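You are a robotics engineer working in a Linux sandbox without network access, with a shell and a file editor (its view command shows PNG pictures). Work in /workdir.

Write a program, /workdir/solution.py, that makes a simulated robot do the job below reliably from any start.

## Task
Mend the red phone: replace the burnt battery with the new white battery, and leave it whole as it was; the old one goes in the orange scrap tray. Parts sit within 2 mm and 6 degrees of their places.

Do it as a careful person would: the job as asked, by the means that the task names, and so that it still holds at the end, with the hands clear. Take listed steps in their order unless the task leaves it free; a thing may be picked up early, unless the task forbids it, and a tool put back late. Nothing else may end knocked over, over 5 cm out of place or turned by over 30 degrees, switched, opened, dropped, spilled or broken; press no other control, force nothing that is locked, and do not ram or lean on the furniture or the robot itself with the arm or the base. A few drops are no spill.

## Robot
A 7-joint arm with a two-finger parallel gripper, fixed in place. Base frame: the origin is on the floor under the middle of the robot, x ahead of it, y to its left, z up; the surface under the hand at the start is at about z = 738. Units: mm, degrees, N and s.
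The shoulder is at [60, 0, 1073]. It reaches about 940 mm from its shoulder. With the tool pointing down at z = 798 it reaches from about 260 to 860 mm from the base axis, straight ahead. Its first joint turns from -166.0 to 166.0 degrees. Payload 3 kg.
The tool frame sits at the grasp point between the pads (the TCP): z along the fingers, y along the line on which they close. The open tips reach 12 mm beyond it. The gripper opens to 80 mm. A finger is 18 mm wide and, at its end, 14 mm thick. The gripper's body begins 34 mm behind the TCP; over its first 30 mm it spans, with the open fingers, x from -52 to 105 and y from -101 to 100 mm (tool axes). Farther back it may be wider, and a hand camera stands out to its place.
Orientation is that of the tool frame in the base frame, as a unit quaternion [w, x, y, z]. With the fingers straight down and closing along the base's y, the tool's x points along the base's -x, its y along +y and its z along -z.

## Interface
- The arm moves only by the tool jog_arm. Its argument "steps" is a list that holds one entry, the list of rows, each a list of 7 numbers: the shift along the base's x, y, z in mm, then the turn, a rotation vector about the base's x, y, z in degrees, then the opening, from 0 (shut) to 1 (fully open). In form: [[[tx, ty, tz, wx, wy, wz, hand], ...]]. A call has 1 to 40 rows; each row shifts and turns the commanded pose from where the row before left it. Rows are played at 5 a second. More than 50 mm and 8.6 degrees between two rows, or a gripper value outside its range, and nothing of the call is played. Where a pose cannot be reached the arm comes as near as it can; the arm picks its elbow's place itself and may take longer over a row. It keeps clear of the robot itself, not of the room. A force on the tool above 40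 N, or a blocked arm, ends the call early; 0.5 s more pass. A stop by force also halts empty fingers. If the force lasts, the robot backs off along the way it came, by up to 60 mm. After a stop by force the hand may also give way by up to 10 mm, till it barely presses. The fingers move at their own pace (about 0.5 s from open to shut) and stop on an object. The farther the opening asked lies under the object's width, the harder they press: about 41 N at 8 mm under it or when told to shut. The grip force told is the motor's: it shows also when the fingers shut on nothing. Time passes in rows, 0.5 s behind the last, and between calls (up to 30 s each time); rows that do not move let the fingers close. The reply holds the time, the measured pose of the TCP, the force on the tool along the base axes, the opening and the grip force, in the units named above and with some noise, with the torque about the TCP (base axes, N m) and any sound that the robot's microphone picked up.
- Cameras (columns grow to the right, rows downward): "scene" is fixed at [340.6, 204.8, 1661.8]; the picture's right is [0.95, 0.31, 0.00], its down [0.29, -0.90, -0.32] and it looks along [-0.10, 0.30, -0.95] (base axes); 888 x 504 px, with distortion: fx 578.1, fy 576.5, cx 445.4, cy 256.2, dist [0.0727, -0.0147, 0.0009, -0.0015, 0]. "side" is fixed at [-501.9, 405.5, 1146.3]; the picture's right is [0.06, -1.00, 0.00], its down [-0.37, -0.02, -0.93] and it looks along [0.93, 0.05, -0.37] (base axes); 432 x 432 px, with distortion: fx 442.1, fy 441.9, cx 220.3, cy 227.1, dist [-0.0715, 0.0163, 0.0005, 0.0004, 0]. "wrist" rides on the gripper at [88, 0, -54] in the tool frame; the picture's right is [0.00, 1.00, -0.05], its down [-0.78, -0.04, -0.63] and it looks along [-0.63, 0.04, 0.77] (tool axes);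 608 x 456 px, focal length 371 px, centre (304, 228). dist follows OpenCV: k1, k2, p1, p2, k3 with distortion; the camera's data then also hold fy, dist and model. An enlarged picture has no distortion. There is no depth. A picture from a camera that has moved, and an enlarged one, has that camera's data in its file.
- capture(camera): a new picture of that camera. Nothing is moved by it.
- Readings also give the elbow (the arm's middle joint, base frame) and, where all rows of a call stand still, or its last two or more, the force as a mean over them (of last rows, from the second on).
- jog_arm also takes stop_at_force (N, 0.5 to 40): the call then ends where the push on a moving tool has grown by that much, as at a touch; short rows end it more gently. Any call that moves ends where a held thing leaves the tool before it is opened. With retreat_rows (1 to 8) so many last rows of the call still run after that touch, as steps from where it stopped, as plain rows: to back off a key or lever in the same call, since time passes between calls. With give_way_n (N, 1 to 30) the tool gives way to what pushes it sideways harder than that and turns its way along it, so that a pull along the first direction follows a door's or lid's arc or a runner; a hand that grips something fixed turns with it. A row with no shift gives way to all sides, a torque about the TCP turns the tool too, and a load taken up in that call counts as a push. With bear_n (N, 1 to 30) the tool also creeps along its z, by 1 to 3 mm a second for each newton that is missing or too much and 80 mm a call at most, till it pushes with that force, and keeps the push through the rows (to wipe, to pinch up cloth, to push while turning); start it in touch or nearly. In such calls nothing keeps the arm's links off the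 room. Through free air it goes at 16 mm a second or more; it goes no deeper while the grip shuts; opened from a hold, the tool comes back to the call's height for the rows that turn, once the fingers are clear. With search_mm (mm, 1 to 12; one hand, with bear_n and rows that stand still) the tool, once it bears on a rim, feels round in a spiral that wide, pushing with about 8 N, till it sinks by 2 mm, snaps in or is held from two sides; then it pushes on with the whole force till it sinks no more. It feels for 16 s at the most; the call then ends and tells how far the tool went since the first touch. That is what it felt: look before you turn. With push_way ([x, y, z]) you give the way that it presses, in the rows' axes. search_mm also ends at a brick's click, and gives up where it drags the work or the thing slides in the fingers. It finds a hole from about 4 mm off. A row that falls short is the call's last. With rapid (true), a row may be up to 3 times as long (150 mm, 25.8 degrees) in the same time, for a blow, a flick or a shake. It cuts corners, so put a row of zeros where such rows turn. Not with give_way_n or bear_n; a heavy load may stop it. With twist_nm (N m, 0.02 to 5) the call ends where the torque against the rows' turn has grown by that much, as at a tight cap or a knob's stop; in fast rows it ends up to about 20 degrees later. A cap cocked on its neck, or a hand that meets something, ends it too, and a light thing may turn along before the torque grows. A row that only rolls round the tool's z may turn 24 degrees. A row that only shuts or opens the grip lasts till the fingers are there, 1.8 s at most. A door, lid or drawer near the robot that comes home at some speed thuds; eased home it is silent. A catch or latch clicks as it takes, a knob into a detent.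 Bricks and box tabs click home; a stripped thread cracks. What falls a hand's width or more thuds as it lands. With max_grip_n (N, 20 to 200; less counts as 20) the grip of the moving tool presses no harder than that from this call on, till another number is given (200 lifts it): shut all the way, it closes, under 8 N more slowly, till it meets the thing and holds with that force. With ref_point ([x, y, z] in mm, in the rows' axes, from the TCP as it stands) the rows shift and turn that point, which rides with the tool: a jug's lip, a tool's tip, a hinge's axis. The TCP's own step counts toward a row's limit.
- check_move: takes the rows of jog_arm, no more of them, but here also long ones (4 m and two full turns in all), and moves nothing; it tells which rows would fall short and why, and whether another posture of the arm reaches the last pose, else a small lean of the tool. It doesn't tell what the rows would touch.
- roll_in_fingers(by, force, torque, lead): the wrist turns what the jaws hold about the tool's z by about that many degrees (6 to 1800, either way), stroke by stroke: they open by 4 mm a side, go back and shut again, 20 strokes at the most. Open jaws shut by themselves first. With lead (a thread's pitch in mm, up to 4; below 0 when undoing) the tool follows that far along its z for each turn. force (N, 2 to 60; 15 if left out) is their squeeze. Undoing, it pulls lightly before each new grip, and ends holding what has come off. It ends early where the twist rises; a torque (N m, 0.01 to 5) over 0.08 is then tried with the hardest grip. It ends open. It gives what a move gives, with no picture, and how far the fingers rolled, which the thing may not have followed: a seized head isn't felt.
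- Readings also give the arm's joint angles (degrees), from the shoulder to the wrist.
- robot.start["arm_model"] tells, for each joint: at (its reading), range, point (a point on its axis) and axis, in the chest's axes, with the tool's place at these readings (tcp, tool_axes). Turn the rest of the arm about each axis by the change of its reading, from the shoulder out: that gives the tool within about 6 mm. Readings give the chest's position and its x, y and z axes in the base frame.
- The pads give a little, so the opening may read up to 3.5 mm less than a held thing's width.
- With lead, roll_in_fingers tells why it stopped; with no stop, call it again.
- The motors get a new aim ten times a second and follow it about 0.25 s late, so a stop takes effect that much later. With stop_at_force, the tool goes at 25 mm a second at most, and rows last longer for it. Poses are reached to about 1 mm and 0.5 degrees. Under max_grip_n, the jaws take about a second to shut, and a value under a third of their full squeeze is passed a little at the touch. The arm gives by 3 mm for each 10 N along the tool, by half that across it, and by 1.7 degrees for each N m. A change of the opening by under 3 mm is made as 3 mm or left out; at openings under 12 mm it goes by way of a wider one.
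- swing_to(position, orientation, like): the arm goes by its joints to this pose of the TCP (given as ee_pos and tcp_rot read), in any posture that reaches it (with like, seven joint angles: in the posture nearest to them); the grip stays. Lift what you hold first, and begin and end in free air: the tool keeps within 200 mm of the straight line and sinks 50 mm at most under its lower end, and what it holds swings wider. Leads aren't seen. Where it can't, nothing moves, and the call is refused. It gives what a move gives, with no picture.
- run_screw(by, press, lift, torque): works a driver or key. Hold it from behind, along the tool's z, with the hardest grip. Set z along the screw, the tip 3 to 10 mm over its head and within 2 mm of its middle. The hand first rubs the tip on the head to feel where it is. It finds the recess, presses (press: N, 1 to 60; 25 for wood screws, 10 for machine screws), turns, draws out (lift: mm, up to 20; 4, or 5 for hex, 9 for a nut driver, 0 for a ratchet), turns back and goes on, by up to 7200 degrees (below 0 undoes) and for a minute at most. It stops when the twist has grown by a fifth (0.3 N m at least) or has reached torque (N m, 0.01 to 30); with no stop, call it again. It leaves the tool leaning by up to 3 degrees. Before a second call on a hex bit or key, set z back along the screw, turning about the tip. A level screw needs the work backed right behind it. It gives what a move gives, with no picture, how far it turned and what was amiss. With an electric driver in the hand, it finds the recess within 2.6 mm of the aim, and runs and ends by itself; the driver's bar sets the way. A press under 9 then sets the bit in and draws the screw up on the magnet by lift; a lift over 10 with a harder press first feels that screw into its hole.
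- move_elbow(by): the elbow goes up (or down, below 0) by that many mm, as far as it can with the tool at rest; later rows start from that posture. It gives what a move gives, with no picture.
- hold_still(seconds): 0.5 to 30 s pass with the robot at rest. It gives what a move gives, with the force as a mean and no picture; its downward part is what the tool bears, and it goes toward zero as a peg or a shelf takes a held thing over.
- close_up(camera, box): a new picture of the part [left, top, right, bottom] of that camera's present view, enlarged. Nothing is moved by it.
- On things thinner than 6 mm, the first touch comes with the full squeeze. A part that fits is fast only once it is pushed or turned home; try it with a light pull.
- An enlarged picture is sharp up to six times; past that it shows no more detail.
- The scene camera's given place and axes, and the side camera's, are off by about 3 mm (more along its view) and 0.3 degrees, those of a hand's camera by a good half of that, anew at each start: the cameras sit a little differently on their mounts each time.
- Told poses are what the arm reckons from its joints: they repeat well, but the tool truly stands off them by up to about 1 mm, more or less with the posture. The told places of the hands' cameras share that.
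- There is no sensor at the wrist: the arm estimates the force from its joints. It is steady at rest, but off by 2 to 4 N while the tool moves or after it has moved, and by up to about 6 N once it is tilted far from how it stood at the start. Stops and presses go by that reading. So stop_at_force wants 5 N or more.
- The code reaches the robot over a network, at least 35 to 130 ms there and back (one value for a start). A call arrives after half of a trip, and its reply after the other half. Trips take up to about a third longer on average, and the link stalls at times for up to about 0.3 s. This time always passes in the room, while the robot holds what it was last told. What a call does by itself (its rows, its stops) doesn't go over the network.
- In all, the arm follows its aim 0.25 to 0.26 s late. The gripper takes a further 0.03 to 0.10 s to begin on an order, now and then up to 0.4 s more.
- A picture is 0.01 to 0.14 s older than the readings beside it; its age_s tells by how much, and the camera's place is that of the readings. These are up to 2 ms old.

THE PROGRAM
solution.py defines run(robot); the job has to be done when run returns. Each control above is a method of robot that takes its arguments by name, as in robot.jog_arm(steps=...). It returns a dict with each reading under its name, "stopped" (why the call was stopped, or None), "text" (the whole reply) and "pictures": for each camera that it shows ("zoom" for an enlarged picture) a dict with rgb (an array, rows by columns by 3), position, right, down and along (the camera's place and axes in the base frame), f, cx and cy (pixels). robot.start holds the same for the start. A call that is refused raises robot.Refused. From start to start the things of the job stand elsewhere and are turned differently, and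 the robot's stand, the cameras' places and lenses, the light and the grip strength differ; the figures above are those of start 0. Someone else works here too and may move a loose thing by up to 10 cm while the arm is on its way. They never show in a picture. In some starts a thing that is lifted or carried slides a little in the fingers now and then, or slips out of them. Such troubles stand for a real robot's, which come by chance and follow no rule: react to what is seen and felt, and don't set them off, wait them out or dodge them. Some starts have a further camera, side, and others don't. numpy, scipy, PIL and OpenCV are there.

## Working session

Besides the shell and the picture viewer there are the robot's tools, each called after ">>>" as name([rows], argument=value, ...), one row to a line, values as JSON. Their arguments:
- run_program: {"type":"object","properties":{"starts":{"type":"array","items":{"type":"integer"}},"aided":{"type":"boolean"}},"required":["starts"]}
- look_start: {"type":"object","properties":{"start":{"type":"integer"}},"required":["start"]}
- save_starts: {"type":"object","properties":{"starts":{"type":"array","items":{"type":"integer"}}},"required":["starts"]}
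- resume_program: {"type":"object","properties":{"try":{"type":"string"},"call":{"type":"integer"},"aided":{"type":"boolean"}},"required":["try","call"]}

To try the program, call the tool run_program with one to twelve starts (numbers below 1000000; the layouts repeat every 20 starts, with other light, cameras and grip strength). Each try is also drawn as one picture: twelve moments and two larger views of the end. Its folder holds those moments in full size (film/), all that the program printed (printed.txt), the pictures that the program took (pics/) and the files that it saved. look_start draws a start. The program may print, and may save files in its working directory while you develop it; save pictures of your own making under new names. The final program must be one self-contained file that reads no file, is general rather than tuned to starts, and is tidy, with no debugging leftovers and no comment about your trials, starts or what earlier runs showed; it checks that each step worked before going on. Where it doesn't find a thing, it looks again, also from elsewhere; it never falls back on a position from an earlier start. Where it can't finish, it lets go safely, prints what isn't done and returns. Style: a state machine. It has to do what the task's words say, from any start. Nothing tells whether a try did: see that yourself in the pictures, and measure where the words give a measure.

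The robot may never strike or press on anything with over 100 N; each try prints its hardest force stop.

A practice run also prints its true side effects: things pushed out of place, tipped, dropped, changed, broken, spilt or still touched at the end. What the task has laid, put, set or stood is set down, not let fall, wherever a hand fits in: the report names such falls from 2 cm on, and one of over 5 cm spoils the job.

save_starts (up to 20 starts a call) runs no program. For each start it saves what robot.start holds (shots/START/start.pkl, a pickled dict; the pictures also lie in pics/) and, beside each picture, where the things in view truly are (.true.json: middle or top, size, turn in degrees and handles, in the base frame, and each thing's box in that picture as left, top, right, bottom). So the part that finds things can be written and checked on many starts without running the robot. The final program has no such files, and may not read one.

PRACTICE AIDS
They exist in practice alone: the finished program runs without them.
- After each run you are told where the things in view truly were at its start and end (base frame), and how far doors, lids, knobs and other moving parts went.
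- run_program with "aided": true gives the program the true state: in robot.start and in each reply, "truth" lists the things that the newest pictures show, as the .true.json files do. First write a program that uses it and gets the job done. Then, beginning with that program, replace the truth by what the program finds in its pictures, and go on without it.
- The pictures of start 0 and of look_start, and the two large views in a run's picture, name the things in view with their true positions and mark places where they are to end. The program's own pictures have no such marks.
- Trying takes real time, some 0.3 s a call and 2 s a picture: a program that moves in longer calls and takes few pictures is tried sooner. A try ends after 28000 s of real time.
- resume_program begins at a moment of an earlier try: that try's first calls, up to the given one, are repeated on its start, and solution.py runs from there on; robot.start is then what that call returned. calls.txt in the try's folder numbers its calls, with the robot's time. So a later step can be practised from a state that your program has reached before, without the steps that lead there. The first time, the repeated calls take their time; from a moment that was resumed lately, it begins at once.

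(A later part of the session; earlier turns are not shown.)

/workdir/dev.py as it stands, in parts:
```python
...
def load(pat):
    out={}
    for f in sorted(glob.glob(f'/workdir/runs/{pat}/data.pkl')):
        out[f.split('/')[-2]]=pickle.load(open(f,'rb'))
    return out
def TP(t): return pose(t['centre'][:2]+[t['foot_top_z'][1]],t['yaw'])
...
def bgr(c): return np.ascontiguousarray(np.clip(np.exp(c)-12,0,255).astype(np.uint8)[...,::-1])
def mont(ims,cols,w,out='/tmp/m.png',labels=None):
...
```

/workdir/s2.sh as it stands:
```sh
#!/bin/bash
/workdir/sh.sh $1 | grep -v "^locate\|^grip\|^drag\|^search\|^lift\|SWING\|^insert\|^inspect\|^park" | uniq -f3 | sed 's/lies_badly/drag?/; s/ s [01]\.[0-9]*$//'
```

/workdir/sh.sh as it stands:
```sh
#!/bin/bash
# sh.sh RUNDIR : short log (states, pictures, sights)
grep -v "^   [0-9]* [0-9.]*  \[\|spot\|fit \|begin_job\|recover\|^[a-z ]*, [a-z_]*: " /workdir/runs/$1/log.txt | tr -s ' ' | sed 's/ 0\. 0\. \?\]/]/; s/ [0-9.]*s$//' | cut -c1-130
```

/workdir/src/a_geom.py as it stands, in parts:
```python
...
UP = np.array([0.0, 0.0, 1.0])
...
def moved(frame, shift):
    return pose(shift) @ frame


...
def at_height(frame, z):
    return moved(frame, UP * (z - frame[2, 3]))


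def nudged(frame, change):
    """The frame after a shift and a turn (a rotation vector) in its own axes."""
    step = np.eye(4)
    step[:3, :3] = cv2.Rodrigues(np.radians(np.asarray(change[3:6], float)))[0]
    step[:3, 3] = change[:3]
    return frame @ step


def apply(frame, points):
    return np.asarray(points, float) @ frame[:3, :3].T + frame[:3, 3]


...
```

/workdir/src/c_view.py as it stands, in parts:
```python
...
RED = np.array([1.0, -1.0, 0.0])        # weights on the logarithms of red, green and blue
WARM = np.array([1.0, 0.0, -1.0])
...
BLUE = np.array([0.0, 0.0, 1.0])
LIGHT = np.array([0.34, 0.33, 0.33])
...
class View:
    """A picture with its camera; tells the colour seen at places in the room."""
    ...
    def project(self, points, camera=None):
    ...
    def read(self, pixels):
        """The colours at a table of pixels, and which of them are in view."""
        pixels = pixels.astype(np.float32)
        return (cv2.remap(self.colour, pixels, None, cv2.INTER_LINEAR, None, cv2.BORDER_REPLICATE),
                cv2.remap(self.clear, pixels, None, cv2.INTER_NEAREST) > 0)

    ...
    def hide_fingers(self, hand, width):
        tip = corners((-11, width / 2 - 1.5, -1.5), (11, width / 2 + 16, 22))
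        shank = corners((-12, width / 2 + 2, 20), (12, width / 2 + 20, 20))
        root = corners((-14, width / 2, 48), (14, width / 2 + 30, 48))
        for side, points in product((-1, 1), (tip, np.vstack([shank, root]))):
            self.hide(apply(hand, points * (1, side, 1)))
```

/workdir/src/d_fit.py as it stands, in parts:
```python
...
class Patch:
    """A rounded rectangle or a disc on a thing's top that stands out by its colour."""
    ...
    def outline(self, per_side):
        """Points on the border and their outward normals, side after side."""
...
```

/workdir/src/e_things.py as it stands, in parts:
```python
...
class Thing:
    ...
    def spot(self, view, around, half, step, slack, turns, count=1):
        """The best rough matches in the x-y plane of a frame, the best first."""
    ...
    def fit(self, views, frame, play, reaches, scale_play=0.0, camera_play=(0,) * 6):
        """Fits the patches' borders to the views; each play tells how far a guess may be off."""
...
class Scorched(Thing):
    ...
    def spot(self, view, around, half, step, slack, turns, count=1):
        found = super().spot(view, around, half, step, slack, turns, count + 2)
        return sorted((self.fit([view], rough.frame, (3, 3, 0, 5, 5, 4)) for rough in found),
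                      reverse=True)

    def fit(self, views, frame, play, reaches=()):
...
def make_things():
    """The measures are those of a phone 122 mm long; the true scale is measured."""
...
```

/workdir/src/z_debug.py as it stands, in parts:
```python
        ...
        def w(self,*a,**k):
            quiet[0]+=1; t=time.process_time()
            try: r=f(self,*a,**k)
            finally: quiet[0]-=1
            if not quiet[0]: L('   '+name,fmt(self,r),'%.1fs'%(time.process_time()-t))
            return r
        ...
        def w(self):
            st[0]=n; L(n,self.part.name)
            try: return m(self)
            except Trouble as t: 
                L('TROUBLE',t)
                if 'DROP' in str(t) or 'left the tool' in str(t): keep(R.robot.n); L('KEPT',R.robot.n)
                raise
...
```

View /tmp/m.png

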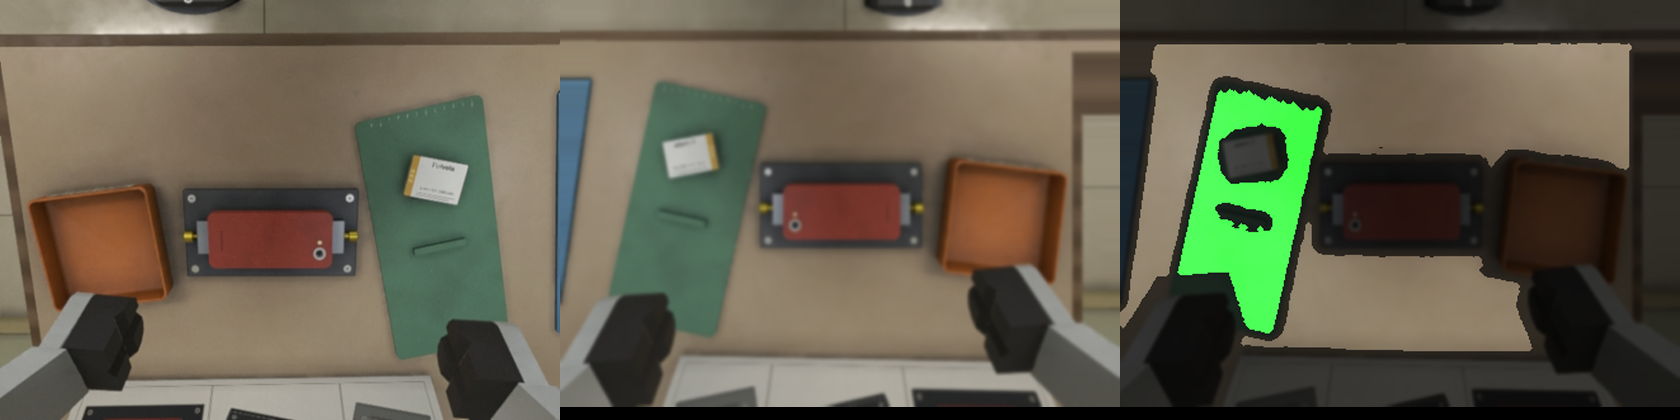

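```bash
cd /workdir && cut -c1-190 runs/047_start169/log.txt | sed -n '300,470p' | grep -v "tray"
```

```text
   179 812.3  [ -52.5 -140.8   32. ][167.9   0.1   0.1] F [ 0.4 -0.1 -0.4] w 66.5 0.0 J30,18,-33   
   180 816.2  [-13.5 -60.8 281.6][88.  25.2  2.8] F [-0.8 -0.8 -1.3] w 80.1 0.1 J32,10,27   
   181 PIC 38 T[ -14.8 -148.9  -23.7][-11.9   0.    0. ] tilt 0 
locate red back cover
   182 820.3  [ -14.3 -149.3   16.1][167.5   0.1  -0.1] F [0.2 1.  1. ] w 80.1 0.0 J29,16,-34   
   183 PIC 39 T[ -14.8 -148.9  -23.7][-11.9   0.    0. ] tilt 0 
   184 821.9  [ -21.4 -182.8   16. ][167.5   0.1  -0.1] F [2.4 0.1 0.6] w 80.1 0.0 J26,17,-31   
   185 PIC 40 T[ -14.8 -148.9  -23.7][-11.9   0.    0. ] tilt 0 
   sight cover 0.87 [ -14.  -149.   -23.9][-12.3   0.1   0.3] s 1.035 0.2s
   lies_badly False [ -34.3 -144.6  -23.9][167.7   0.    0. ] open 66.2 slant 0.0 depth 11.8 cost 111 0.0s
grip red back cover
   186 823.8  [ -34.  -144.9   15.5][167.5   0.1   0.1] F [ 0.9 -1.6  0.4] w 66.1 0.0 J31,17,-33   
   187 826.6  [ -34.1 -143.9  -19.8][167.5   0.1   0.1] F [-0.6  0.6  1.7] w 66.1 0.0 J36,15,-31   
   188 827.8  [ -34.  -144.   -20.1][167.5   0.1   0.1] F [-0.5  0.4  1.4] w 66.1 0.0 J36,15,-31   
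   189 829.0  [ -34.  -144.   -20.1][167.5   0.1   0.1] F [-0.4  0.4  1.5] w 66.1 0.0 J36,15,-31   
   190 830.3  [ -34.5 -145.3  -20. ][167.5   0.1  -0.1] F [0.2 0.5 1.1] w 66.1 0.0 J36,15,-31   
   191 831.5  [ -34.8 -144.3  -20.4][167.5   0.1   0.1] F [-0.1  0.2  0.9] w 66.1 0.1 J36,15,-31   
   192 832.7  [ -33.6 -145.   -20.1][167.5   0.1   0.1] F [-0.2  0.2  1.1] w 66.1 0.2 J36,14,-32   
   193 837.0  [ -33.4 -144.6  -32.5][167.5   0.1   0.1] F [0.4 0.5 2. ] w 66.1 0.1 J37,13,-32   
   194 838.6  [ -34.3 -144.6  -32.7][167.5   0.1   0.1] F [0.4 0.3 1.8] w 57.7 19.2 J37,13,-31   
   195 839.8  [ -34.2 -144.5  -32.7][167.5   0.1   0.1] F [0.3 0.5 1.6] w 57.4 39.7 J37,13,-31   
lift red back cover
   196 843.3  [ -34.4 -144.8  -16.5][167.5   0.1  -0.1] F [ 0.  -0.1  0.5] w 57.4 38.9 J35,14,-32   
   197 PIC 41 T[ -14.8 -148.9   -7.7][-11.9   0.    0. ] tilt 0 
   check_hold [-21.6  -0.2   8.5][-179.7    0.2    0. ] False 0.6s
   198 845.6  [ -34.2 -145.4   14.3][167.5   0.1   0.1] F [-1.1 -1.3 -0.1] w 57.4 38.4 J31,16,-33   
park red back cover
TROUBLE there is no free place for it
red back cover, park: there is no free place for it
recover red back cover
   199 853.8  [ -33.8 -144.3  -32.8][167.5   0.1  -0.1] F [ 1.3 -0.3  2.5] w 57.4 38.7 J37,13,-31  stopped in row 34: touch; the commanded pose now l 
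   200 855.1  [ -34.  -144.3  -32.8][167.5   0.1   0.1] F [ 1.2 -0.1  2.2] w 66.5 0.1 J37,13,-31   
   201 856.9  [ -34.4 -144.4  -17.2][167.5   0.1  -0.1] F [ 0.6 -1.2  0. ] w 66.5 0.1 J35,14,-32   
   202 858.5  [ -34.1 -145.1   12.3][167.5   0.1   0.1] F [0.1 0.  0.5] w 66.5 0.0 J31,16,-33   
begin_job red back cover
   203 860.1  [ -34.2 -144.7   32. ][167.5   0.1   0.1] F [ 0.6 -0.5 -0.6] w 66.5 0.0 J29,18,-34   
   204 864.0  [-13.  -61.1 281.4][88.2 25.3  3.1] F [-0.9 -0.6 -0.2] w 79.4 0.1 J32,10,27   
   205 PIC 42 T[ -14.1 -148.2  -23.7][-11.9   0.    0. ] tilt 0 
locate red back cover
   206 868.2  [ -12.  -148.6   15.6][167.6   0.2   0.1] F [-0.2  0.   1.1] w 79.4 0.1 J29,16,-34   
   207 PIC 43 T[ -14.1 -148.2  -23.7][-11.9   0.    0. ] tilt 0 
   208 869.9  [ -20.  -182.3   15.9][167.6   0.2   0.1] F [0.2 0.1 0.1] w 79.4 0.0 J26,17,-31   
   209 PIC 44 T[ -14.1 -148.2  -23.7][-11.9   0.    0. ] tilt 0 
   sight cover 0.93 [ -13.6 -148.5  -24.1][-12.2   0.2   0.2] s 1.035 0.1s
   lies_badly True [ -33.8 -144.1  -24.1][167.8   0.    0. ] open 66.2 slant 0.0 depth -16.4 cost 806 0.0s
make_room red back cover
drag red back cover
   way_out [-24.1 -84.6   0. ] 0.2s
   210 871.7  [ -15.1 -157.    15.5][167.6   0.1  -0.2] F [0.2 0.4 0.1] w 44.4 0.0 J28,17,-33   
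   211 876.0  [ -15.4 -156.7  -23.7][167.6   0.1  -0.1] F [ 0.6 -0.6  1.4] w 0.0 31.3 J34,14,-31  stopped in row 18: touch; the commanded pose now l 
   212 877.3  [ -15.5 -156.6  -23.8][167.6   0.1  -0.1] F [ 0.8 -0.5  3.9] w 0.0 31.0 J34,14,-31   
   213 885.9  [ -34.9 -226.7  -26.5][167.6   0.1  -0.1] F [ 0.2 -2.   2.3] w 0.0 31.4 J30,14,-23   
   214 888.6  [ -39.4 -241.4  -48. ][167.6   0.1  -0.1] F [0.1 0.3 1.2] w 0.0 31.0 J33,11,-20 thud, thud  
   215 890.8  [ -39.2 -241.8   21.8][167.6   0.1  -0.1] F [-0.3  0.1  0.8] w 0.0 31.2 J22,19,-25   
locate red back cover
   216 892.1  [ -37.8 -233.    11.9][167.6   0.1  -0.1] F [ 0.1 -0.1  1.1] w 79.8 0.1 J24,18,-25   
   217 PIC 45 T[ -55.7 -411.3 -763.7][128.1   0.    0. ] tilt 0 
   218 893.7  [ -44.6 -267.    12.1][167.5   0.1  -0.1] F [ 0.2 -0.7  0.1] w 79.8 0.1 J22,18,-21   
   219 PIC 46 T[ -55.7 -411.3 -763.7][128.1   0.    0. ] tilt 0 
   sight cover 0.00 [ -37.7 -233.1  -48. ][-12.2   0.    0. ] s 1.000 3.9s
TROUBLE it is not where it was
red back cover, locate: it is not where it was
recover red back cover
   220 899.0  [ -44.4 -266.9   22. ][167.6   0.1  -0.1] F [ 0.3 -0.2 -0.5] w 79.8 0.1 J20,20,-22   
begin_job red back cover
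search red back cover
   221 900.2  [ -44.7 -267.    31.4][167.5   0.1  -0.1] F [ 1.1 -0.3  0.3] w 79.8 0.0 J19,21,-23   
   222 904.1  [-13.4 -61.5 281.6][88.1 25.3  3.2] F [-1.3  0.1 -0.7] w 79.8 0.0 J32,13,27   
   223 PIC 47 T[ -55.7 -411.3 -763.7][128.1   0.    0. ] tilt 0 
   spot cover [0.48, 0.48] [-280.   138.   -14.7][54.  0.  0.] 0.9s
   224 907.1  [-141.9  -78.9  276.3][88.1 25.2  3. ] F [-0.2 -1.6 -0.1] w 79.8 0.2 J44,16,39   
   225 PIC 48 T[ -55.7 -411.3 -763.7][128.1   0.    0. ] tilt 0 
   spot cover [0.47, 0.47] [164.   50.  -14.7][-162.    0.    0.] 0.9s
   226 910.6  [127.2 -61.2 282. ][88.1 25.2  3.1] F [-1.8 -1.2 -0.6] w 79.8 0.1 J22,8,15   
   227 PIC 49 T[ -55.7 -411.3 -763.7][128.1   0.    0. ] tilt 0 
   spot cover [0.43, 0.43] [-196.   198.   -14.7][-72.   0.   0.] 0.8s
   228 913.6  [  -3.8 -166.2  281.5][88.1 25.2  3.1] F [-0.4 -1.1 -0.8] w 79.8 0.1 J12,15,27   
   229 PIC 50 T[ -55.7 -411.3 -763.7][128.1   0.    0. ] tilt 0 
   spot cover [0.48, 0.46] [174.   48.  -14.7][-174.    0.    0.] 0.9s
locate red back cover
   230 920.9  [-175.1  -56.6   25. ][-102.3    0.1    0.1] F [0.  0.6 0.2] w 79.8 0.2 J56,33,-112   
   231 PIC 51 T[ -55.7 -411.3 -763.7][128.1   0.    0. ] tilt 0 
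   232 922.4  [-141.1  -64.6   25.2][-102.3    0.1    0. ] F [-1.3  0.7  1.2] w 79.8 0.1 J52,34,-112   
   233 PIC 52 T[ -55.7 -411.3 -763.7][128.1   0.    0. ] tilt 0 
   sight cover 0.00 [-175.5  -57.   -14.7][-12.2   0.    0. ] s 1.000 3.9s
TROUBLE it is not where it was
red back cover, locate: it is not where it was
recover red back cover
   234 927.7  [-141.1  -64.6   34.8][-102.3    0.1    0. ] F [ 0.9 -0.2  0.2] w 79.8 0.1 J51,34,-112   
begin_job red back cover
search red back cover
   235 933.8  [-13.1 -60.5 281.8][87.8 25.2  2.9] F [-1.5  1.   0. ] w 79.8 0.0 J32,13,28   
   236 PIC 53 T[ -55.7 -411.3 -763.7][128.1   0.    0. ] tilt 0 
   spot cover [0.45, 0.47] [ -66.  -248.   -14.7][30.  0.  0.] 0.9s
   237 936.8  [-142.1  -78.4  276.4][87.8 25.2  3. ] F [-0.4 -0.9 -0.2] w 79.8 0.0 J44,13,39   
   238 PIC 54 T[ -55.7 -411.3 -763.7][128.1   0.    0. ] tilt 0 
   spot cover [0.48, 0.47] [166.   48.  -14.7][-168.    0.    0.] 0.9s
   239 940.2  [127.1 -60.9 281.9][87.8 25.2  3. ] F [-0.5  0.9  0.8] w 79.8 0.2 J22,7,15   
   240 PIC 55 T[ -55.7 -411.3 -763.7][128.1   0.    0. ] tilt 0 
   spot cover [0.43, 0.43] [-196.   198.   -14.7][-72.   0.   0.] 0.9s
   241 943.4  [  -3.5 -165.6  281.6][87.8 25.2  3. ] F [-2.2 -0.9 -0.1] w 79.8 0.1 J12,14,27   
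   242 PIC 56 T[ -55.7 -411.3 -763.7][128.1   0.    0. ] tilt 0 
   spot cover [0.48, 0.46] [174.   48.  -14.7][-174.    0.    0.] 1.0s
locate red back cover
   243 951.6  [-175.2  -56.7   25.4][-61.6  -0.3   0.2] F [0.5 0.1 1.3] w 79.8 0.1 J58,38,-150   
   244 PIC 57 T[ -55.7 -411.3 -763.7][128.1   0.    0. ] tilt 0 
   245 959.5  [-144.4  -39.8   26. ][35.7  0.1  0.3] F [0.2 0.  0.7] w 79.8 0.1 J49,-7,86   
   246 PIC 58 T[ -55.7 -411.3 -763.7][128.1   0.    0. ] tilt 0 
   sight cover 0.00 [-175.5  -57.   -14.7][-12.2   0.    0. ] s 1.000 3.8s
TROUBLE it is not where it was
red back cover, locate: it is not where it was
recover red back cover
   247 964.7  [-144.5  -40.    36.1][35.8  0.1  0.3] F [0.6 0.  0.8] w 79.8 0.1 J48,-7,86   
begin_job red back cover
search red back cover
   248 967.9  [-13.5 -60.8 281.7][88.  25.1  2.8] F [-1.1 -0.8 -1.3] w 79.8 0.1 J31,5,26   
   249 PIC 59 T[ -55.7 -411.3 -763.7][128.1   0.    0. ] tilt 0 
   spot cover [0.44, 0.45] [160.  248.  -14.7][180.   0.   0.] 0.9s
   250 971.0  [-142.5  -78.8  276.5][88.1 25.3  3.2] F [ 0.9 -1.3  0.3] w 79.8 0.1 J44,8,37   
   251 PIC 60 T[ -55.7 -411.3 -763.7][128.1   0.    0. ] tilt 0 
   spot cover [0.48, 0.47] [168.   46.  -14.7][-174.    0.    0.] 0.9s
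   252 974.5  [126.8 -61.2 281.7][88.1 25.3  3.2] F [-1.1 -1.7 -0.3] w 79.8 0.1 J22,-0,13   
   253 PIC 61 T[ -55.7 -411.3 -763.7][128.1   0.    0. ] tilt 0 
   spot cover [0.43, 0.43] [-202.   196.   -14.7][-66.   0.   0.] 0.9s
   254 977.6  [  -3.4 -165.9  281.3][88.1 25.3  3.2] F [ 0.5 -0.4  1.3] w 79.8 0.0 J11,7,26   
   255 PIC 62 T[ -55.7 -411.3 -763.7][128.1   0.    0. ] tilt 0 
   spot cover [0.47, 0.46] [174.   48.  -14.7][-174.    0.    0.] 0.9s
locate red back cover
   256 982.2  [37.5 39.1 25.7][77.3  0.  -0.1] F [-0.8 -2.1  0.5] w 79.8 0.1 J46,-2,31   
   257 PIC 63 T[ -55.7 -411.3 -763.7][128.1   0.    0. ] tilt 0 
   258 983.8  [71.4 31.1 25.6][77.3  0.  -0.1] F [0.1 0.6 1.5] w 79.8 0.1 J43,-2,29   
   259 PIC 64 T[ -55.7 -411.3 -763.7][128.1   0.    0. ] tilt 0 
   sight cover 0.00 [ 37.5  39.  -14.7][-12.2   0.    0. ] s 1.000 3.9s
TROUBLE it is not where it was
red back cover, locate: it is not where it was
recover red back cover
   260 989.1  [71.4 31.2 35.9][77.3  0.  -0.1] F [ 0.3 -0.4  0.8] w 79.8 0.0 J42,-2,29   
begin_job red back cover
search red back cover
   261 991.5  [-13.3 -61.1 282. ][88.1 24.9  2.9] F [-0.9 -1.  -0.3] w 79.8 0.1 J31,6,26   
   262 PIC 65 T[ -55.7 -411.3 -763.7][128.1   0.    0. ] tilt 0 
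   spot cover [0.44, 0.44] [160.  250.  -14.7][180.   0.   0.] 0.9s
   263 994.5  [-142.2  -78.6  276.4][88.  24.9  2.8] F [-0.3 -1.4 -0.8] w 79.8 0.1 J44,10,38   
   264 PIC 66 T[ -55.7 -411.3 -763.7][128.1   0.    0. ] tilt 0 
   spot cover [0.48, 0.47] [166.   48.  -14.7][-168.    0.    0.] 0.8s
   265 997.9  [126.9 -60.7 281.8][88.  24.9  2.8] F [-1.  -0.6  0.7] w 79.8 0.1 J22,2,13   
   266 PIC 67 T[ -55.7 -411.3 -763.7][128.1   0.    0. ] tilt 0 
   spot cover [0.46, 0.43] [146.  252.  -14.7][0. 0. 0.] 1.0s
   267 1001.0  [  -3.  -166.5  281.3][88.  25.   2.9] F [-0.6  0.2  0.2] w 79.8 0.0 J11,9,26   
   268 PIC 68 T[ -55.7 -411.3 -763.7][128.1   0.    0. ] tilt 0 
   spot cover [0.48, 0.46] [174.   48.  -14.7][-174.    0.    0.] 0.8s
locate red back cover
   269 1005.9  [ -25.7 -221.8   25.8][167.6  -0.1  -0.1] F [-0.8  0.6  1.8] w 79.8 0.1 J21,14,-32   
   270 PIC 69 T[ -55.7 -411.3 -763.7][128.1   0.    0. ] tilt 0 
   271 1007.5  [ -32.7 -255.5   25.1][167.6  -0.1  -0.1] F [ 0.3 -0.5  1.7] w 79.8 0.0 J19,15,-28   
   272 PIC 70 T[ -55.7 -411.3 -763.7][128.1   0.    0. ] tilt 0 
   sight cover 0.00 [ -25.5 -222.   -14.7][-12.2   0.    0. ] s 1.000 3.7s
TROUBLE it is not where it was
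red back cover, locate: it is not where it was
```

```bash
cd /workdir; grep -A3 " 205 PIC" runs/047_start169/log.txt; grep -h "tray" runs/04[0467]_*/log.txt runs/038_*/log.txt | grep "fit tray" | awk '{print $3}' | sort | uniq -c | tr '\n' ' '; echo; grep -h "spot tray" runs/04[0467]_*/log.txt runs/038_*/log.txt | awk '{print $3}' | sort | uniq -c | tr '\n' ' '; grep -B2 "fit tray 0.[0-5]" runs/04[0467]_*/log.txt runs/038_*/log.txt | cut -c1-150 | head -60
```

```text
   205 PIC 42 T[ -14.1 -148.2  -23.7][-11.9   0.    0. ] tilt 0 
   spot tray [0.72] [ -12.  -114.    -7.7][84.  0.  0.] 0.1s
   fit tray 0.54 [  -6.7 -115.2   -7.7][78.3  0.   0. ] s 0.975 0.0s
locate red back cover
      1 0.46       1 0.54       3 0.67       2 0.68       1 0.69       2 0.70       2 0.71       2 0.72       9 0.73       6 0.74       2 0.75       1 0.76       2 0.77       9 0.78      16 0.79       4 0.80       6 0.81       6 0.82      11 0.83      17 0.84      10 0.85       9 0.86      10 0.87      20 0.88      17 0.89      19 0.90      26 0.91      23 0.92      29 0.93      22 0.94      31 0.95      39 0.96      65 0.97      33 0.98      39 0.99 
      1 [0.56]       3 [0.57]       1 [0.58]       1 [0.62]       1 [0.65,       1 [0.71,       1 [0.71]       7 [0.72,      14 [0.72]       1 [0.73,       5 [0.74,       2 [0.75]       4 [0.76]       6 [0.77]      10 [0.78]       2 [0.79,       1 [0.79]      14 [0.8,       4 [0.81,       1 [0.81]       1 [0.82]       5 [0.83]       3 [0.84,       8 [0.84]       1 [0.85]       2 [0.86,       4 [0.86]      28 [0.87,      11 [0.87]       2 [0.88,       3 [0.89,       1 [0.89]      22 [0.8]       4 [0.9,       6 [0.91,       2 [0.91]       3 [0.92,      10 [0.93,       3 [0.93]       3 [0.94]       2 [0.95,       7 [0.95]       4 [0.96,       7 [0.96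]       5 [0.97,      10 [0.97]       5 [0.98,       7 [0.98]      44 [0.99,       8 [0.99]      96 [1.0,     103 [1.0] runs/044_start144/log.txt-   104 PIC 20 T[ 3.2  0.2 -5.1][0.2 0.  0. ] tilt 0 
runs/044_start144/log.txt-   spot tray [0.62] [162.  -72.   -6.3][-0.  0.  0.] 0.1s
runs/044_start144/log.txt:   fit tray 0.46 [158.4 -72.6  -6.3][-2.9  0.   0. ] s 1.043 0.0s
--
runs/047_start169/log.txt-   205 PIC 42 T[ -14.1 -148.2  -23.7][-11.9   0.    0. ] tilt 0 
runs/047_start169/log.txt-   spot tray [0.72] [ -12.  -114.    -7.7][84.  0.  0.] 0.1s
runs/047_start169/log.txt:   fit tray 0.54 [  -6.7 -115.2   -7.7][78.3  0.   0. ] s 0.975 0.0s
```

```bash
cd /workdir && cat > /tmp/a.py <<'EOF'
from dev import *
tray=make_things()[-1]
res=[]; ims=[]; labs=[]
for pat in ('038_*','040_*','044_*','046_*','047_*'):
  for name,D in load(pat).items():
    for k,d in enumerate(D):
        if d['cam']!='wrist' or d['hand'][2,3]<950 or d['bench'] is None: continue
        t=d['truth'].get('orange scrap tray')
        p=dict(d['pic']); 
        if p['rgb'].ndim<3: p['rgb']=cv2.imdecode(p['rgb'],1)
        v=View(p); v.camera=nudged(v.camera,d['error']); v.hide_fingers(d['hand'],d['width'])
        rim=at_height(d['bench'],d['bench'][2,3]+28); tray.scale=1.0
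        out=[]
        for r in tray.spot(v,rim,(380,300),3,9,range(0,90,6),3):
            m=tray.fit([v],r.frame,(8,8,0,0,0,5),(10,6,3),0.05)
            e=np.hypot(*(m.frame[:2,3]-t['centre'][:2])) if t else 999
            out.append((round(r.score,2),round(m.score,2),round(m.scale,2),round(e)))
        res.append((name,k,out))
        good=[o for o in out if o[3]<8]; bad=[o for o in out if o[3]>25]
        if not good or max(o[0]+o[1] for o in good)<1.55 or (bad and max(o[0]+o[1] for o in bad)>1.2):
            print(name,k,d['state'],out)
            if len(ims)<12 and (not labs or labs[-1].split()[0]!=name): ims.append(bgr(v.colour)); labs.append(f'{name} {k}')
print(len(res)); mont(ims,4,400,labels=labs); pickle.dump(res,open('/tmp/tray.pkl','wb'))
EOF
time python3 -c "exec(open('/tmp/a.py').read())" | sed 's/np.float64//g' | cut -c1-150 | tail -70
```

```text
040_start143 96 search [(0.84, (0.65), (0.94), 2), (0.46, (0.0), (1.0), 578), (0.47, (0.36), (1.01), 462)]
040_start143 100 search [(0.65, (0.47), (0.92), 999), (0.58, (0.37), (0.92), 999), (0.48, (0.0), (1.0), 999)]
040_start143 101 search [(1.0, (0.71), (0.93), 3), (0.59, (0.71), (0.95), 275), (0.48, (0.25), (0.99), 366)]
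040_start143 102 search [(0.84, (0.65), (0.94), 2), (0.48, (0.13), (0.99), 545), (0.46, (0.0), (1.0), 578)]
040_start143 106 search [(0.65, (0.48), (0.92), 999), (0.57, (0.38), (0.92), 999), (0.48, (0.0), (1.0), 999)]
040_start143 107 search [(1.0, (0.73), (0.93), 2), (0.59, (0.74), (0.95), 276), (0.48, (0.17), (0.95), 367)]
040_start143 108 search [(0.84, (0.66), (0.94), 3), (0.46, (0.0), (1.0), 578), (0.47, (0.35), (1.0), 465)]
040_start143 112 search [(0.65, (0.5), (0.92), 999), (0.57, (0.38), (0.92), 999), (0.48, (0.0), (1.0), 999)]
040_start143 113 search [(1.0, (0.72), (0.93), 2), (0.59, (0.72), (0.95), 275), (0.48, (0.25), (0.99), 366)]
040_start143 114 search [(0.84, (0.64), (0.94), 3), (0.48, (0.1), (0.99), 548), (0.46, (0.0), (1.0), 578)]
040_start143 118 search [(0.68, (0.61), (0.92), 999), (0.58, (0.35), (0.92), 999), (0.48, (0.0), (1.0), 999)]
040_start143 119 search [(1.0, (0.71), (0.93), 2), (0.59, (0.74), (0.95), 276), (0.48, (0.24), (0.99), 366)]
040_start143 120 search [(0.84, (0.66), (0.94), 2), (0.48, (0.13), (1.0), 507), (0.46, (0.0), (1.0), 592)]
040_start143 124 search [(0.65, (0.49), (0.92), 999), (0.58, (0.36), (0.92), 999), (0.5, (0.0), (1.0), 999)]
040_start143 126 search [(0.84, (0.69), (0.93), 7), (0.48, (0.1), (0.99), 543), (0.48, (0.1), (1.0), 509)]
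040_start143 130 search [(0.65, (0.5), (0.92), 999), (0.58, (0.38), (0.92), 999), (0.51, (0.0), (1.0), 999)]
040_start143 132 search [(0.84, (0.66), (0.94), 2), (0.46, (0.0), (1.0), 595), (0.46, (0.0), (1.0), 565)]
044_start1 7 begin_job [(1.0, (0.95), (1.03), 2), (0.64, (0.56), (1.01), 27), (0.54, (0.29), (1.05), 11)]
044_start1 11 begin_job [(1.0, (0.95), (1.03), 1), (0.58, (0.46), (0.96), 242), (0.65, (0.58), (1.01), 27)]
044_start1 15 begin_job [(1.0, (0.95), (1.03), 1), (0.59, (0.46), (0.96), 242), (0.66, (0.56), (1.01), 27)]
044_start1 45 finish [(1.0, (0.94), (1.03), 2), (0.64, (0.56), (1.01), 27), (0.51, (0.24), (0.97), 500)]
044_start144 15 begin_job [(0.56, (0.19), (1.01), 372), (0.51, (0.45), (0.97), 571), (0.5, (0.54), (0.99), 293)]
044_start144 20 begin_job [(0.62, (0.46), (1.04), 999), (0.48, (0.0), (1.0), 999), (0.53, (0.22), (0.89), 999)]
044_start144 25 check_tray [(0.57, (0.33), (0.94), 358), (0.51, (0.45), (0.97), 571), (0.54, (0.37), (0.99), 434)]
044_start144 26 search [(0.57, (0.19), (1.01), 372), (0.51, (0.45), (0.97), 571), (0.54, (0.38), (0.99), 434)]
044_start144 35 search [(0.57, (0.25), (1.0), 375), (0.51, (0.46), (0.97), 574), (0.54, (0.39), (0.99), 434)]
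044_start146 11 begin_job [(1.0, (0.91), (0.99), 2), (0.54, (0.72), (0.93), 399), (0.53, (0.1), (1.01), 458)]
044_start147 15 search [(0.57, (0.24), (1.02), 999), (0.51, (0.0), (1.0), 999), (0.49, (0.29), (1.03), 999)]
044_start152 15 search [(0.57, (0.37), (0.99), 999), (0.48, (0.29), (0.95), 999), (0.45, (0.06), (1.0), 999)]
046_start164 35 search [(0.55, (0.33), (0.99), 999), (0.54, (0.3), (0.96), 999), (0.61, (0.5), (0.91), 999)]
046_start164 44 search [(0.54, (0.24), (0.99), 999), (0.6, (0.48), (0.91), 999), (0.51, (0.21), (0.97), 999)]
046_start165 19 search [(0.6, (0.37), (0.99), 999), (0.54, (0.28), (0.98), 999), (0.46, (0.26), (0.95), 999)]
046_start165 21 search [(0.57, (0.44), (0.98), 9), (0.48, (0.17), (1.0), 25), (0.47, (0.24), (1.02), 23)]
046_start165 38 search [(0.6, (0.47), (0.99), 999), (0.55, (0.31), (0.94), 999), (0.46, (0.13), (1.06), 999)]
046_start165 68 search [(0.6, (0.4), (1.0), 999), (0.53, (0.33), (0.95), 999), (0.48, (0.05), (0.98), 999)]
046_start165 70 search [(0.57, (0.4), (0.97), 21), (0.53, (0.19), (0.99), 43), (0.48, (0.26), (1.02), 24)]
046_start169 19 search [(0.6, (0.73), (0.99), 999), (0.54, (0.24), (1.03), 999), (0.55, (0.33), (0.94), 999)]
046_start170 19 search [(0.6, (0.56), (0.91), 15), (0.48, (0.0), (1.0), 290), (0.48, (0.0), (1.0), 304)]
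046_start170 40 search [(0.61, (0.59), (0.91), 34), (0.48, (0.0), (1.0), 306), (0.5, (0.22), (0.92), 39)]
046_start170 42 search [(0.71, (0.83), (0.87), 5), (0.59, (0.38), (0.89), 49), (0.46, (0.1), (1.0), 388)]
046_start170 46 search [(0.62, (0.68), (0.91), 36), (0.58, (0.57), (0.91), 11), (0.48, (0.0), (1.0), 306)]
046_start170 48 search [(0.71, (0.51), (0.9), 2), (0.59, (0.39), (0.89), 49), (0.46, (0.1), (1.0), 387)]
046_start170 52 search [(0.62, (0.7), (0.91), 37), (0.58, (0.67), (0.92), 17), (0.48, (0.0), (1.0), 306)]
046_start170 54 search [(0.69, (0.52), (0.93), 1), (0.6, (0.37), (0.9), 48), (0.46, (0.1), (1.0), 388)]
046_start170 78 search [(0.61, (0.81), (0.91), 33), (0.57, (0.65), (0.91), 5), (0.48, (0.0), (1.0), 291)]
046_start170 100 search [(0.57, (0.74), (0.91), 999), (0.53, (0.26), (0.95), 999), (0.48, (0.0), (1.0), 999)]
046_start170 102 search [(0.68, (0.85), (0.87), 4), (0.61, (0.3), (0.93), 32), (0.46, (0.07), (1.01), 400)]
046_start170 106 search [(0.6, (0.7), (0.92), 999), (0.48, (0.0), (1.0), 999), (0.53, (0.25), (0.96), 999)]
046_start171 63 search [(0.71, (0.45), (0.94), 999), (0.61, (0.29), (0.94), 999), (0.46, (0.0), (1.0), 999)]
046_start171 65 search [(0.79, (0.92), (0.96), 10), (0.51, (0.37), (0.94), 33), (0.43, (0.0), (1.0), 591)]
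047_start169 26 begin_job [(0.8, (0.97), (0.99), 2), (0.71, (0.55), (0.98), 226), (0.57, (0.64), (0.98), 278)]
047_start169 30 begin_job [(0.78, (0.97), (0.99), 3), (0.71, (0.56), (0.98), 226), (0.57, (0.64), (0.98), 278)]
047_start169 34 begin_job [(0.8, (0.97), (0.99), 3), (0.71, (0.54), (0.98), 227), (0.57, (0.64), (0.98), 278)]
047_start169 38 begin_job [(0.8, (0.97), (0.99), 3), (0.71, (0.55), (0.98), 226), (0.57, (0.64), (0.98), 278)]
047_start169 42 begin_job [(0.77, (0.97), (0.99), 2), (0.71, (0.54), (0.98), 226), (0.57, (0.64), (0.98), 277)]
047_start169 48 search [(0.57, (0.57), (1.0), 999), (0.52, (0.59), (0.96), 999), (0.5, (0.19), (0.91), 999)]
047_start169 50 search [(0.61, (0.64), (0.99), 20), (0.49, (0.39), (0.96), 42), (0.5, (0.42), (0.98), 54)]
047_start169 54 search [(0.57, (0.57), (1.0), 999), (0.52, (0.6), (0.96), 999), (0.51, (0.22), (0.91), 999)]
047_start169 56 search [(0.62, (0.53), (0.97), 5), (0.55, (0.24), (0.95), 37), (0.49, (0.44), (0.96), 42)]
047_start169 60 search [(0.6, (0.71), (0.99), 999), (0.55, (0.49), (1.0), 999), (0.52, (0.59), (0.96), 999)]
047_start169 62 search [(0.61, (0.62), (0.99), 20), (0.49, (0.39), (0.96), 43), (0.51, (0.4), (0.99), 54)]
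047_start169 66 search [(0.57, (0.67), (1.0), 999), (0.52, (0.6), (0.96), 999), (0.54, (0.51), (1.0), 999)]
047_start169 68 search [(0.62, (0.29), (0.91), 14), (0.56, (0.35), (0.96), 32), (0.49, (0.45), (0.96), 43)]
047_start169 72 search [(0.57, (0.6), (1.0), 999), (0.54, (0.53), (1.0), 999), (0.52, (0.61), (0.96), 999)]
047_start169 74 search [(0.62, (0.65), (0.99), 20), (0.49, (0.44), (0.96), 43), (0.51, (0.43), (0.99), 54)]
047_start169 78 search [(0.57, (0.64), (1.0), 999), (0.52, (0.61), (0.96), 999), (0.51, (0.2), (0.9), 999)]
047_start169 80 search [(0.61, (0.65), (0.99), 20), (0.49, (0.39), (0.96), 42), (0.5, (0.4), (0.99), 54)]
047_start169 84 search [(0.57, (0.62), (1.0), 999), (0.52, (0.59), (0.96), 999), (0.54, (0.5), (1.0), 999)]
047_start169 86 search [(0.62, (0.27), (0.92), 13), (0.55, (0.27), (0.98), 35), (0.49, (0.45), (0.96), 42)]
619
real	1m5.091s
user	1m2.290s
sys	0m2.930s
```

View /tmp/m.png

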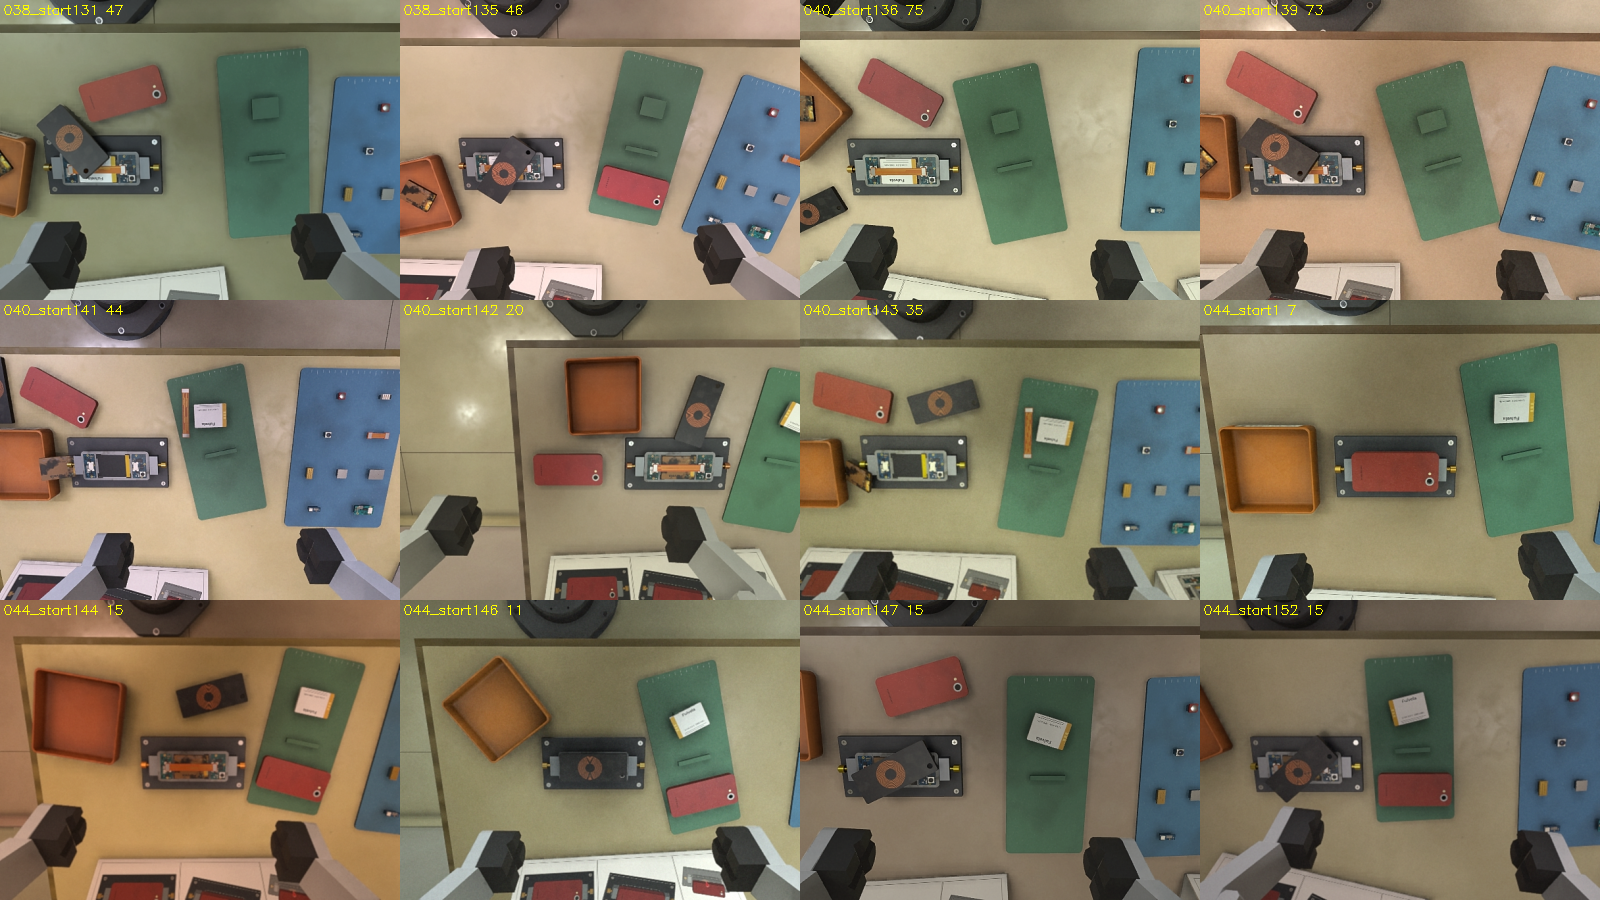

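```bash
cd /workdir; ls shots | wc -l; ls shots/1000 shots/1000/pics; python3 -c "
import json; d=json.load(open('shots/1000/pics/000_scene.true.json')); print(str(d)[:1500])"; ./s2.sh 044_start144 | grep -n "TROUBLE\|scrap\|check_tray" 
```

```text
61
shots/1000:
pics
start.pkl

shots/1000/pics:
000_scene.json
000_scene.png
000_scene.true.json
000_side.json
000_side.png
000_side.true.json
000_wrist.json
000_wrist.png
000_wrist.true.json
{'time_s': 0.0, 'things': [{'name': 'white battery', 'centre': [88.0, 589.0, 751.0], 'size': [54.0, 39.0, 5.0], 'yaw': 123.0, 'tilt': 0, 'foot_top_z': [748.0, 753.0], 'box': [346, 209, 384, 245]}, {'name': 'red back cover', 'centre': [272.0, 558.0, 766.0], 'size': [119.0, 55.0, 10.0], 'yaw': -39.0, 'tilt': 0, 'foot_top_z': [761.0, 771.0], 'box': [435, 184, 509, 232]}, {'name': 'scrap', 'top': [388.0, 396.0, 742.0], 'size': [128.0, 128.0], 'yaw': -40.0}, {'name': 'orange scrap tray', 'centre': [388.0, 396.0, 752.0], 'size': [134.0, 134.0, 28.0], 'yaw': -40.0, 'tilt': 0, 'foot_top_z': [738.0, 766.0], 'box': [531, 228, 620, 330]}, {'name': 'green parts mat', 'centre': [130.0, 639.0, 743.0], 'size': [136.0, 280.0, 10.0], 'yaw': -40.0, 'tilt': 0, 'foot_top_z': [738.0, 748.0], 'box': [312, 117, 447, 281]}]}
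31:scrap burnt battery
37:check_tray burnt battery
54:TROUBLE stopped in row 8: the held thing left the tool
63:TROUBLE a finger landed on something
```

```bash
cd /workdir && cat > /tmp/a.py <<'EOF'
from dev import *
import json
from PIL import Image
files={}
for f in sorted(glob.glob('runs/*_start*/pics/000_scene.png')): files[int(f.split('start')[1].split('/')[0])]=f
for f in glob.glob('shots/*/pics/000_scene.png'): files[int(f.split('/')[1])]=f
print(len(files))
ims=[];labs=[]
for n in sorted(files):
    ims.append(cv2.imread(files[n])[60:400,150:750]); labs.append(n)
mont(ims,15,120,labels=labs)
EOF
python3 -c "exec(open('/tmp/a.py').read())"
```

```text
174
```

View /tmp/m.png

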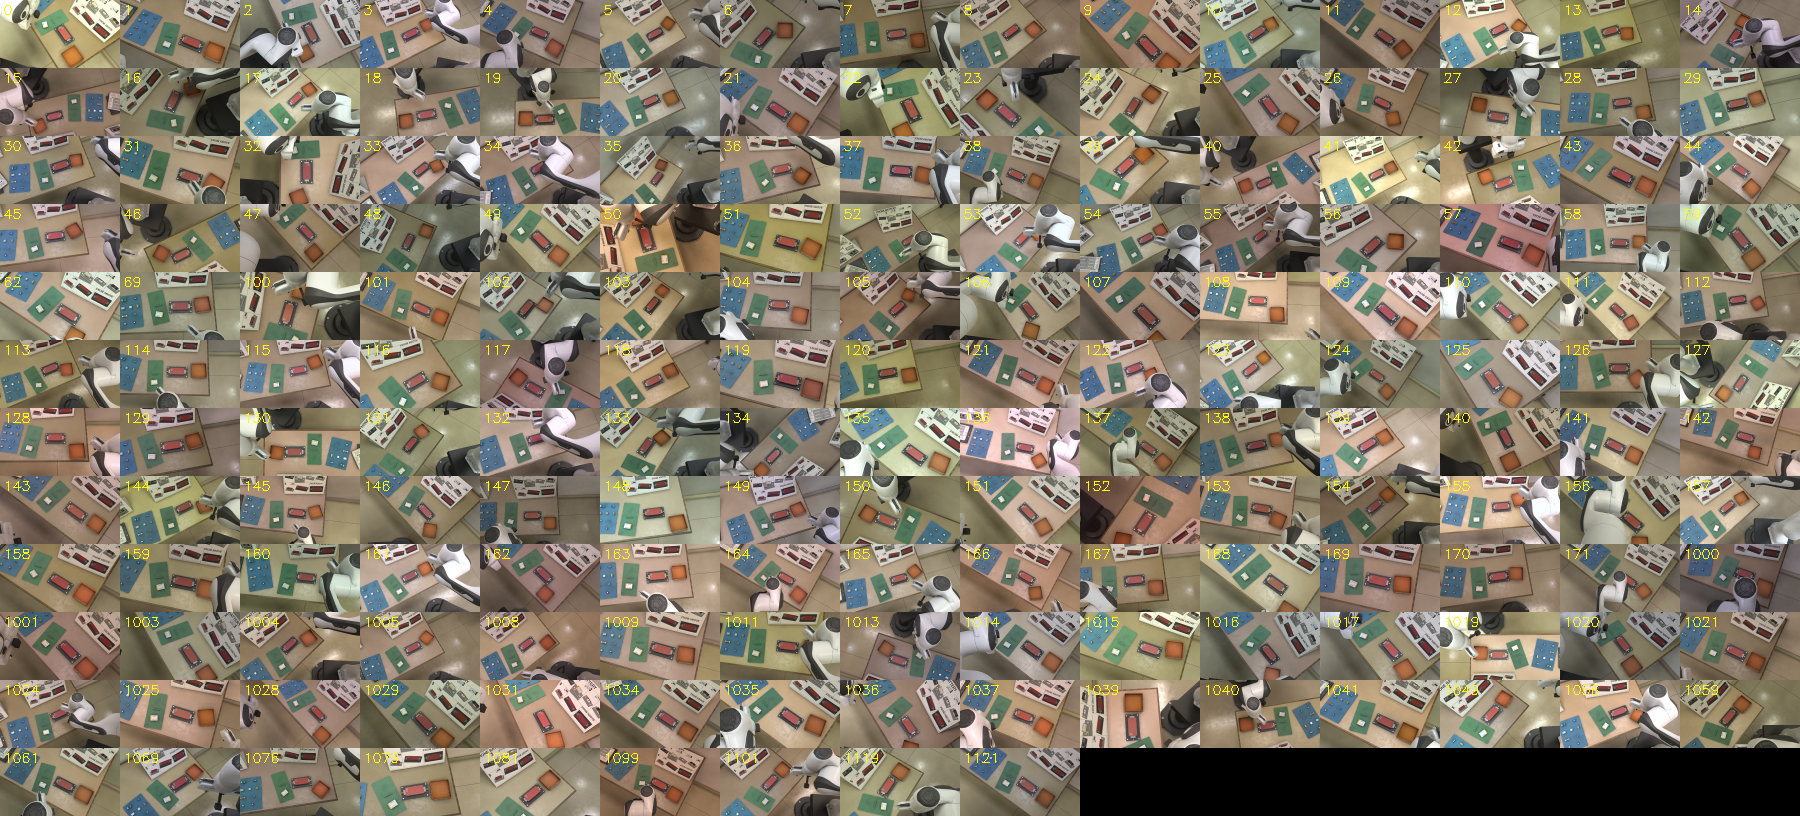

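```bash
cd /workdir && cat > /tmp/a.py <<'EOF'
from dev import *
W=[]
for f in sorted(glob.glob('runs/0[234]*_start*/data.pkl')):
    name=f.split('/')[1]
    try: D=pickle.load(open(f,'rb'))
    except Exception as e: continue
    if not isinstance(D,list): continue
    for k,d in enumerate(D):
        if not isinstance(d,dict) or 'hand' not in d or d.get('cam','wrist')!='wrist' or d['hand'][2,3]<950 or not d.get('truth'): continue
        p=dict(d['pic'])
        if p['rgb'].ndim==3: p['rgb']=cv2.imencode('.png',p['rgb'])[1]
        W.append(dict(name=name,k=k,pic=p,hand=d['hand'],width=d['width'],truth=d['truth'],bench=d.get('bench'),error=d.get('error',np.zeros(6)),state=d.get('state')))
pickle.dump(W,open('/tmp/wide.pkl','wb')); print(len(W),len({w['name'].split('start')[1] for w in W}))
EOF
python3 -c "exec(open('/tmp/a.py').read())"
cat > /tmp/a.py <<'EOF'
from dev import *
W=pickle.load(open('/tmp/wide.pkl','rb'))
def VV(d):
    p=dict(d['pic']); p['rgb']=cv2.imdecode(p['rgb'],1); v=View(p); v.camera=nudged(v.camera,d['error']); v.hide_fingers(d['hand'],d['width']); return v
C={}
def ring(v,fr,half):
    pts,_=Patch(RED,half,min(half)*.4).outline(10)
    c,s=v.read(v.project(apply(fr,pts))[None]); 
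    return np.median(c[s],0) if s.mean()>.8 else None
for d in W:
    n=int(d['name'].split('start')[1]); T=d['truth']; v=None
    for key,nm in (('tray','orange scrap tray'),('cover','red back cover'),('link','orange ribbon link'),('inner','black inner cover'),('white','white battery')):
        t=T.get(nm)
        if not t or t['tilt']>2 or len(C.get(n,{}).get(key,[]))>2: continue
        v=v or VV(d); h=np.array(t['size'][:2])/2
        c=ring(v,TP(t),(25,1.5) if key=='link' else tuple(h-7))
        if c is not None: C.setdefault(n,{}).setdefault(key,[]).append(c)
        if key=='tray':
            c=ring(v,moved(TP(t),-28*UP),tuple(h+20))
            if c is not None: C.setdefault(n,{}).setdefault('table',[]).append(c)
C={n:{k:np.median(x,0) for k,x in c.items()} for n,c in C.items() if 'table' in c}
pickle.dump(C,open('/tmp/col.pkl','wb'))
np.set_printoptions(precision=2)
for key,cues in (('tray',(WARM,RED,(WARM+RED)/2,(1,-.8,-.5))),('cover',(RED,)),('link',(WARM,RED,(WARM+RED)/2)),('inner',(-LIGHT,)),('white',(BLUE,LIGHT))):
    for cue in cues:
        x=sorted((round(float((c[key]-c['table'])@np.array(cue)),2),n) for n,c in C.items() if key in c)
        print(key,cue,len(x),x[:6],'med',x[len(x)//2][0],'max',x[-1][0])
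EOF
python3 -c "exec(open('/tmp/a.py').read())"
```

```text
1287 93
tray [ 1.  0. -1.] 92 [(0.32, 129), (0.44, 46), (0.52, 166), (0.54, 137), (0.55, 49), (0.55, 116)] med 0.72 max 1.26
tray [ 1. -1.  0.] 92 [(0.19, 166), (0.24, 129), (0.27, 52), (0.27, 59), (0.28, 58), (0.28, 130)] med 0.39 max 0.55
tray [ 1.  -0.5 -0.5] 92 [(0.28, 129), (0.36, 166), (0.42, 46), (0.43, 137), (0.43, 169), (0.44, 116)] med 0.55 max 0.87
tray (1, -0.8, -0.5) 92 [(0.32, 129), (0.53, 137), (0.53, 166), (0.56, 117), (0.56, 138), (0.58, 42)] med 0.73 max 1.09
cover [ 1. -1.  0.] 92 [(0.35, 55), (0.39, 137), (0.42, 58), (0.43, 52), (0.43, 129), (0.43, 168)] med 0.55 max 0.74
link [ 1.  0. -1.] 77 [(-0.25, 152), (-0.22, 170), (0.17, 108), (0.19, 43), (0.24, 129), (0.25, 128)] med 0.58 max 1.18
link [ 1. -1.  0.] 77 [(-0.1, 170), (-0.06, 108), (-0.04, 152), (-0.03, 53), (0.07, 55), (0.07, 145)] med 0.2 max 0.43
link [ 1.  -0.5 -0.5] 77 [(-0.16, 170), (-0.15, 152), (0.06, 108), (0.13, 53), (0.16, 43), (0.17, 128)] med 0.39 max 0.76
inner [-0.34 -0.33 -0.33] 84 [(0.47, 1), (0.49, 59), (0.5, 129), (0.51, 113), (0.53, 55), (0.54, 134)] med 0.78 max 1.05
white [0. 0. 1.] 92 [(0.33, 136), (0.36, 133), (0.38, 132), (0.4, 62), (0.4, 140), (0.41, 106)] med 0.67 max 1.16
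white [0.34 0.33 0.33] 92 [(0.21, 133), (0.22, 136), (0.27, 54), (0.27, 132), (0.28, 62), (0.29, 50)] med 0.51 max 0.9
```

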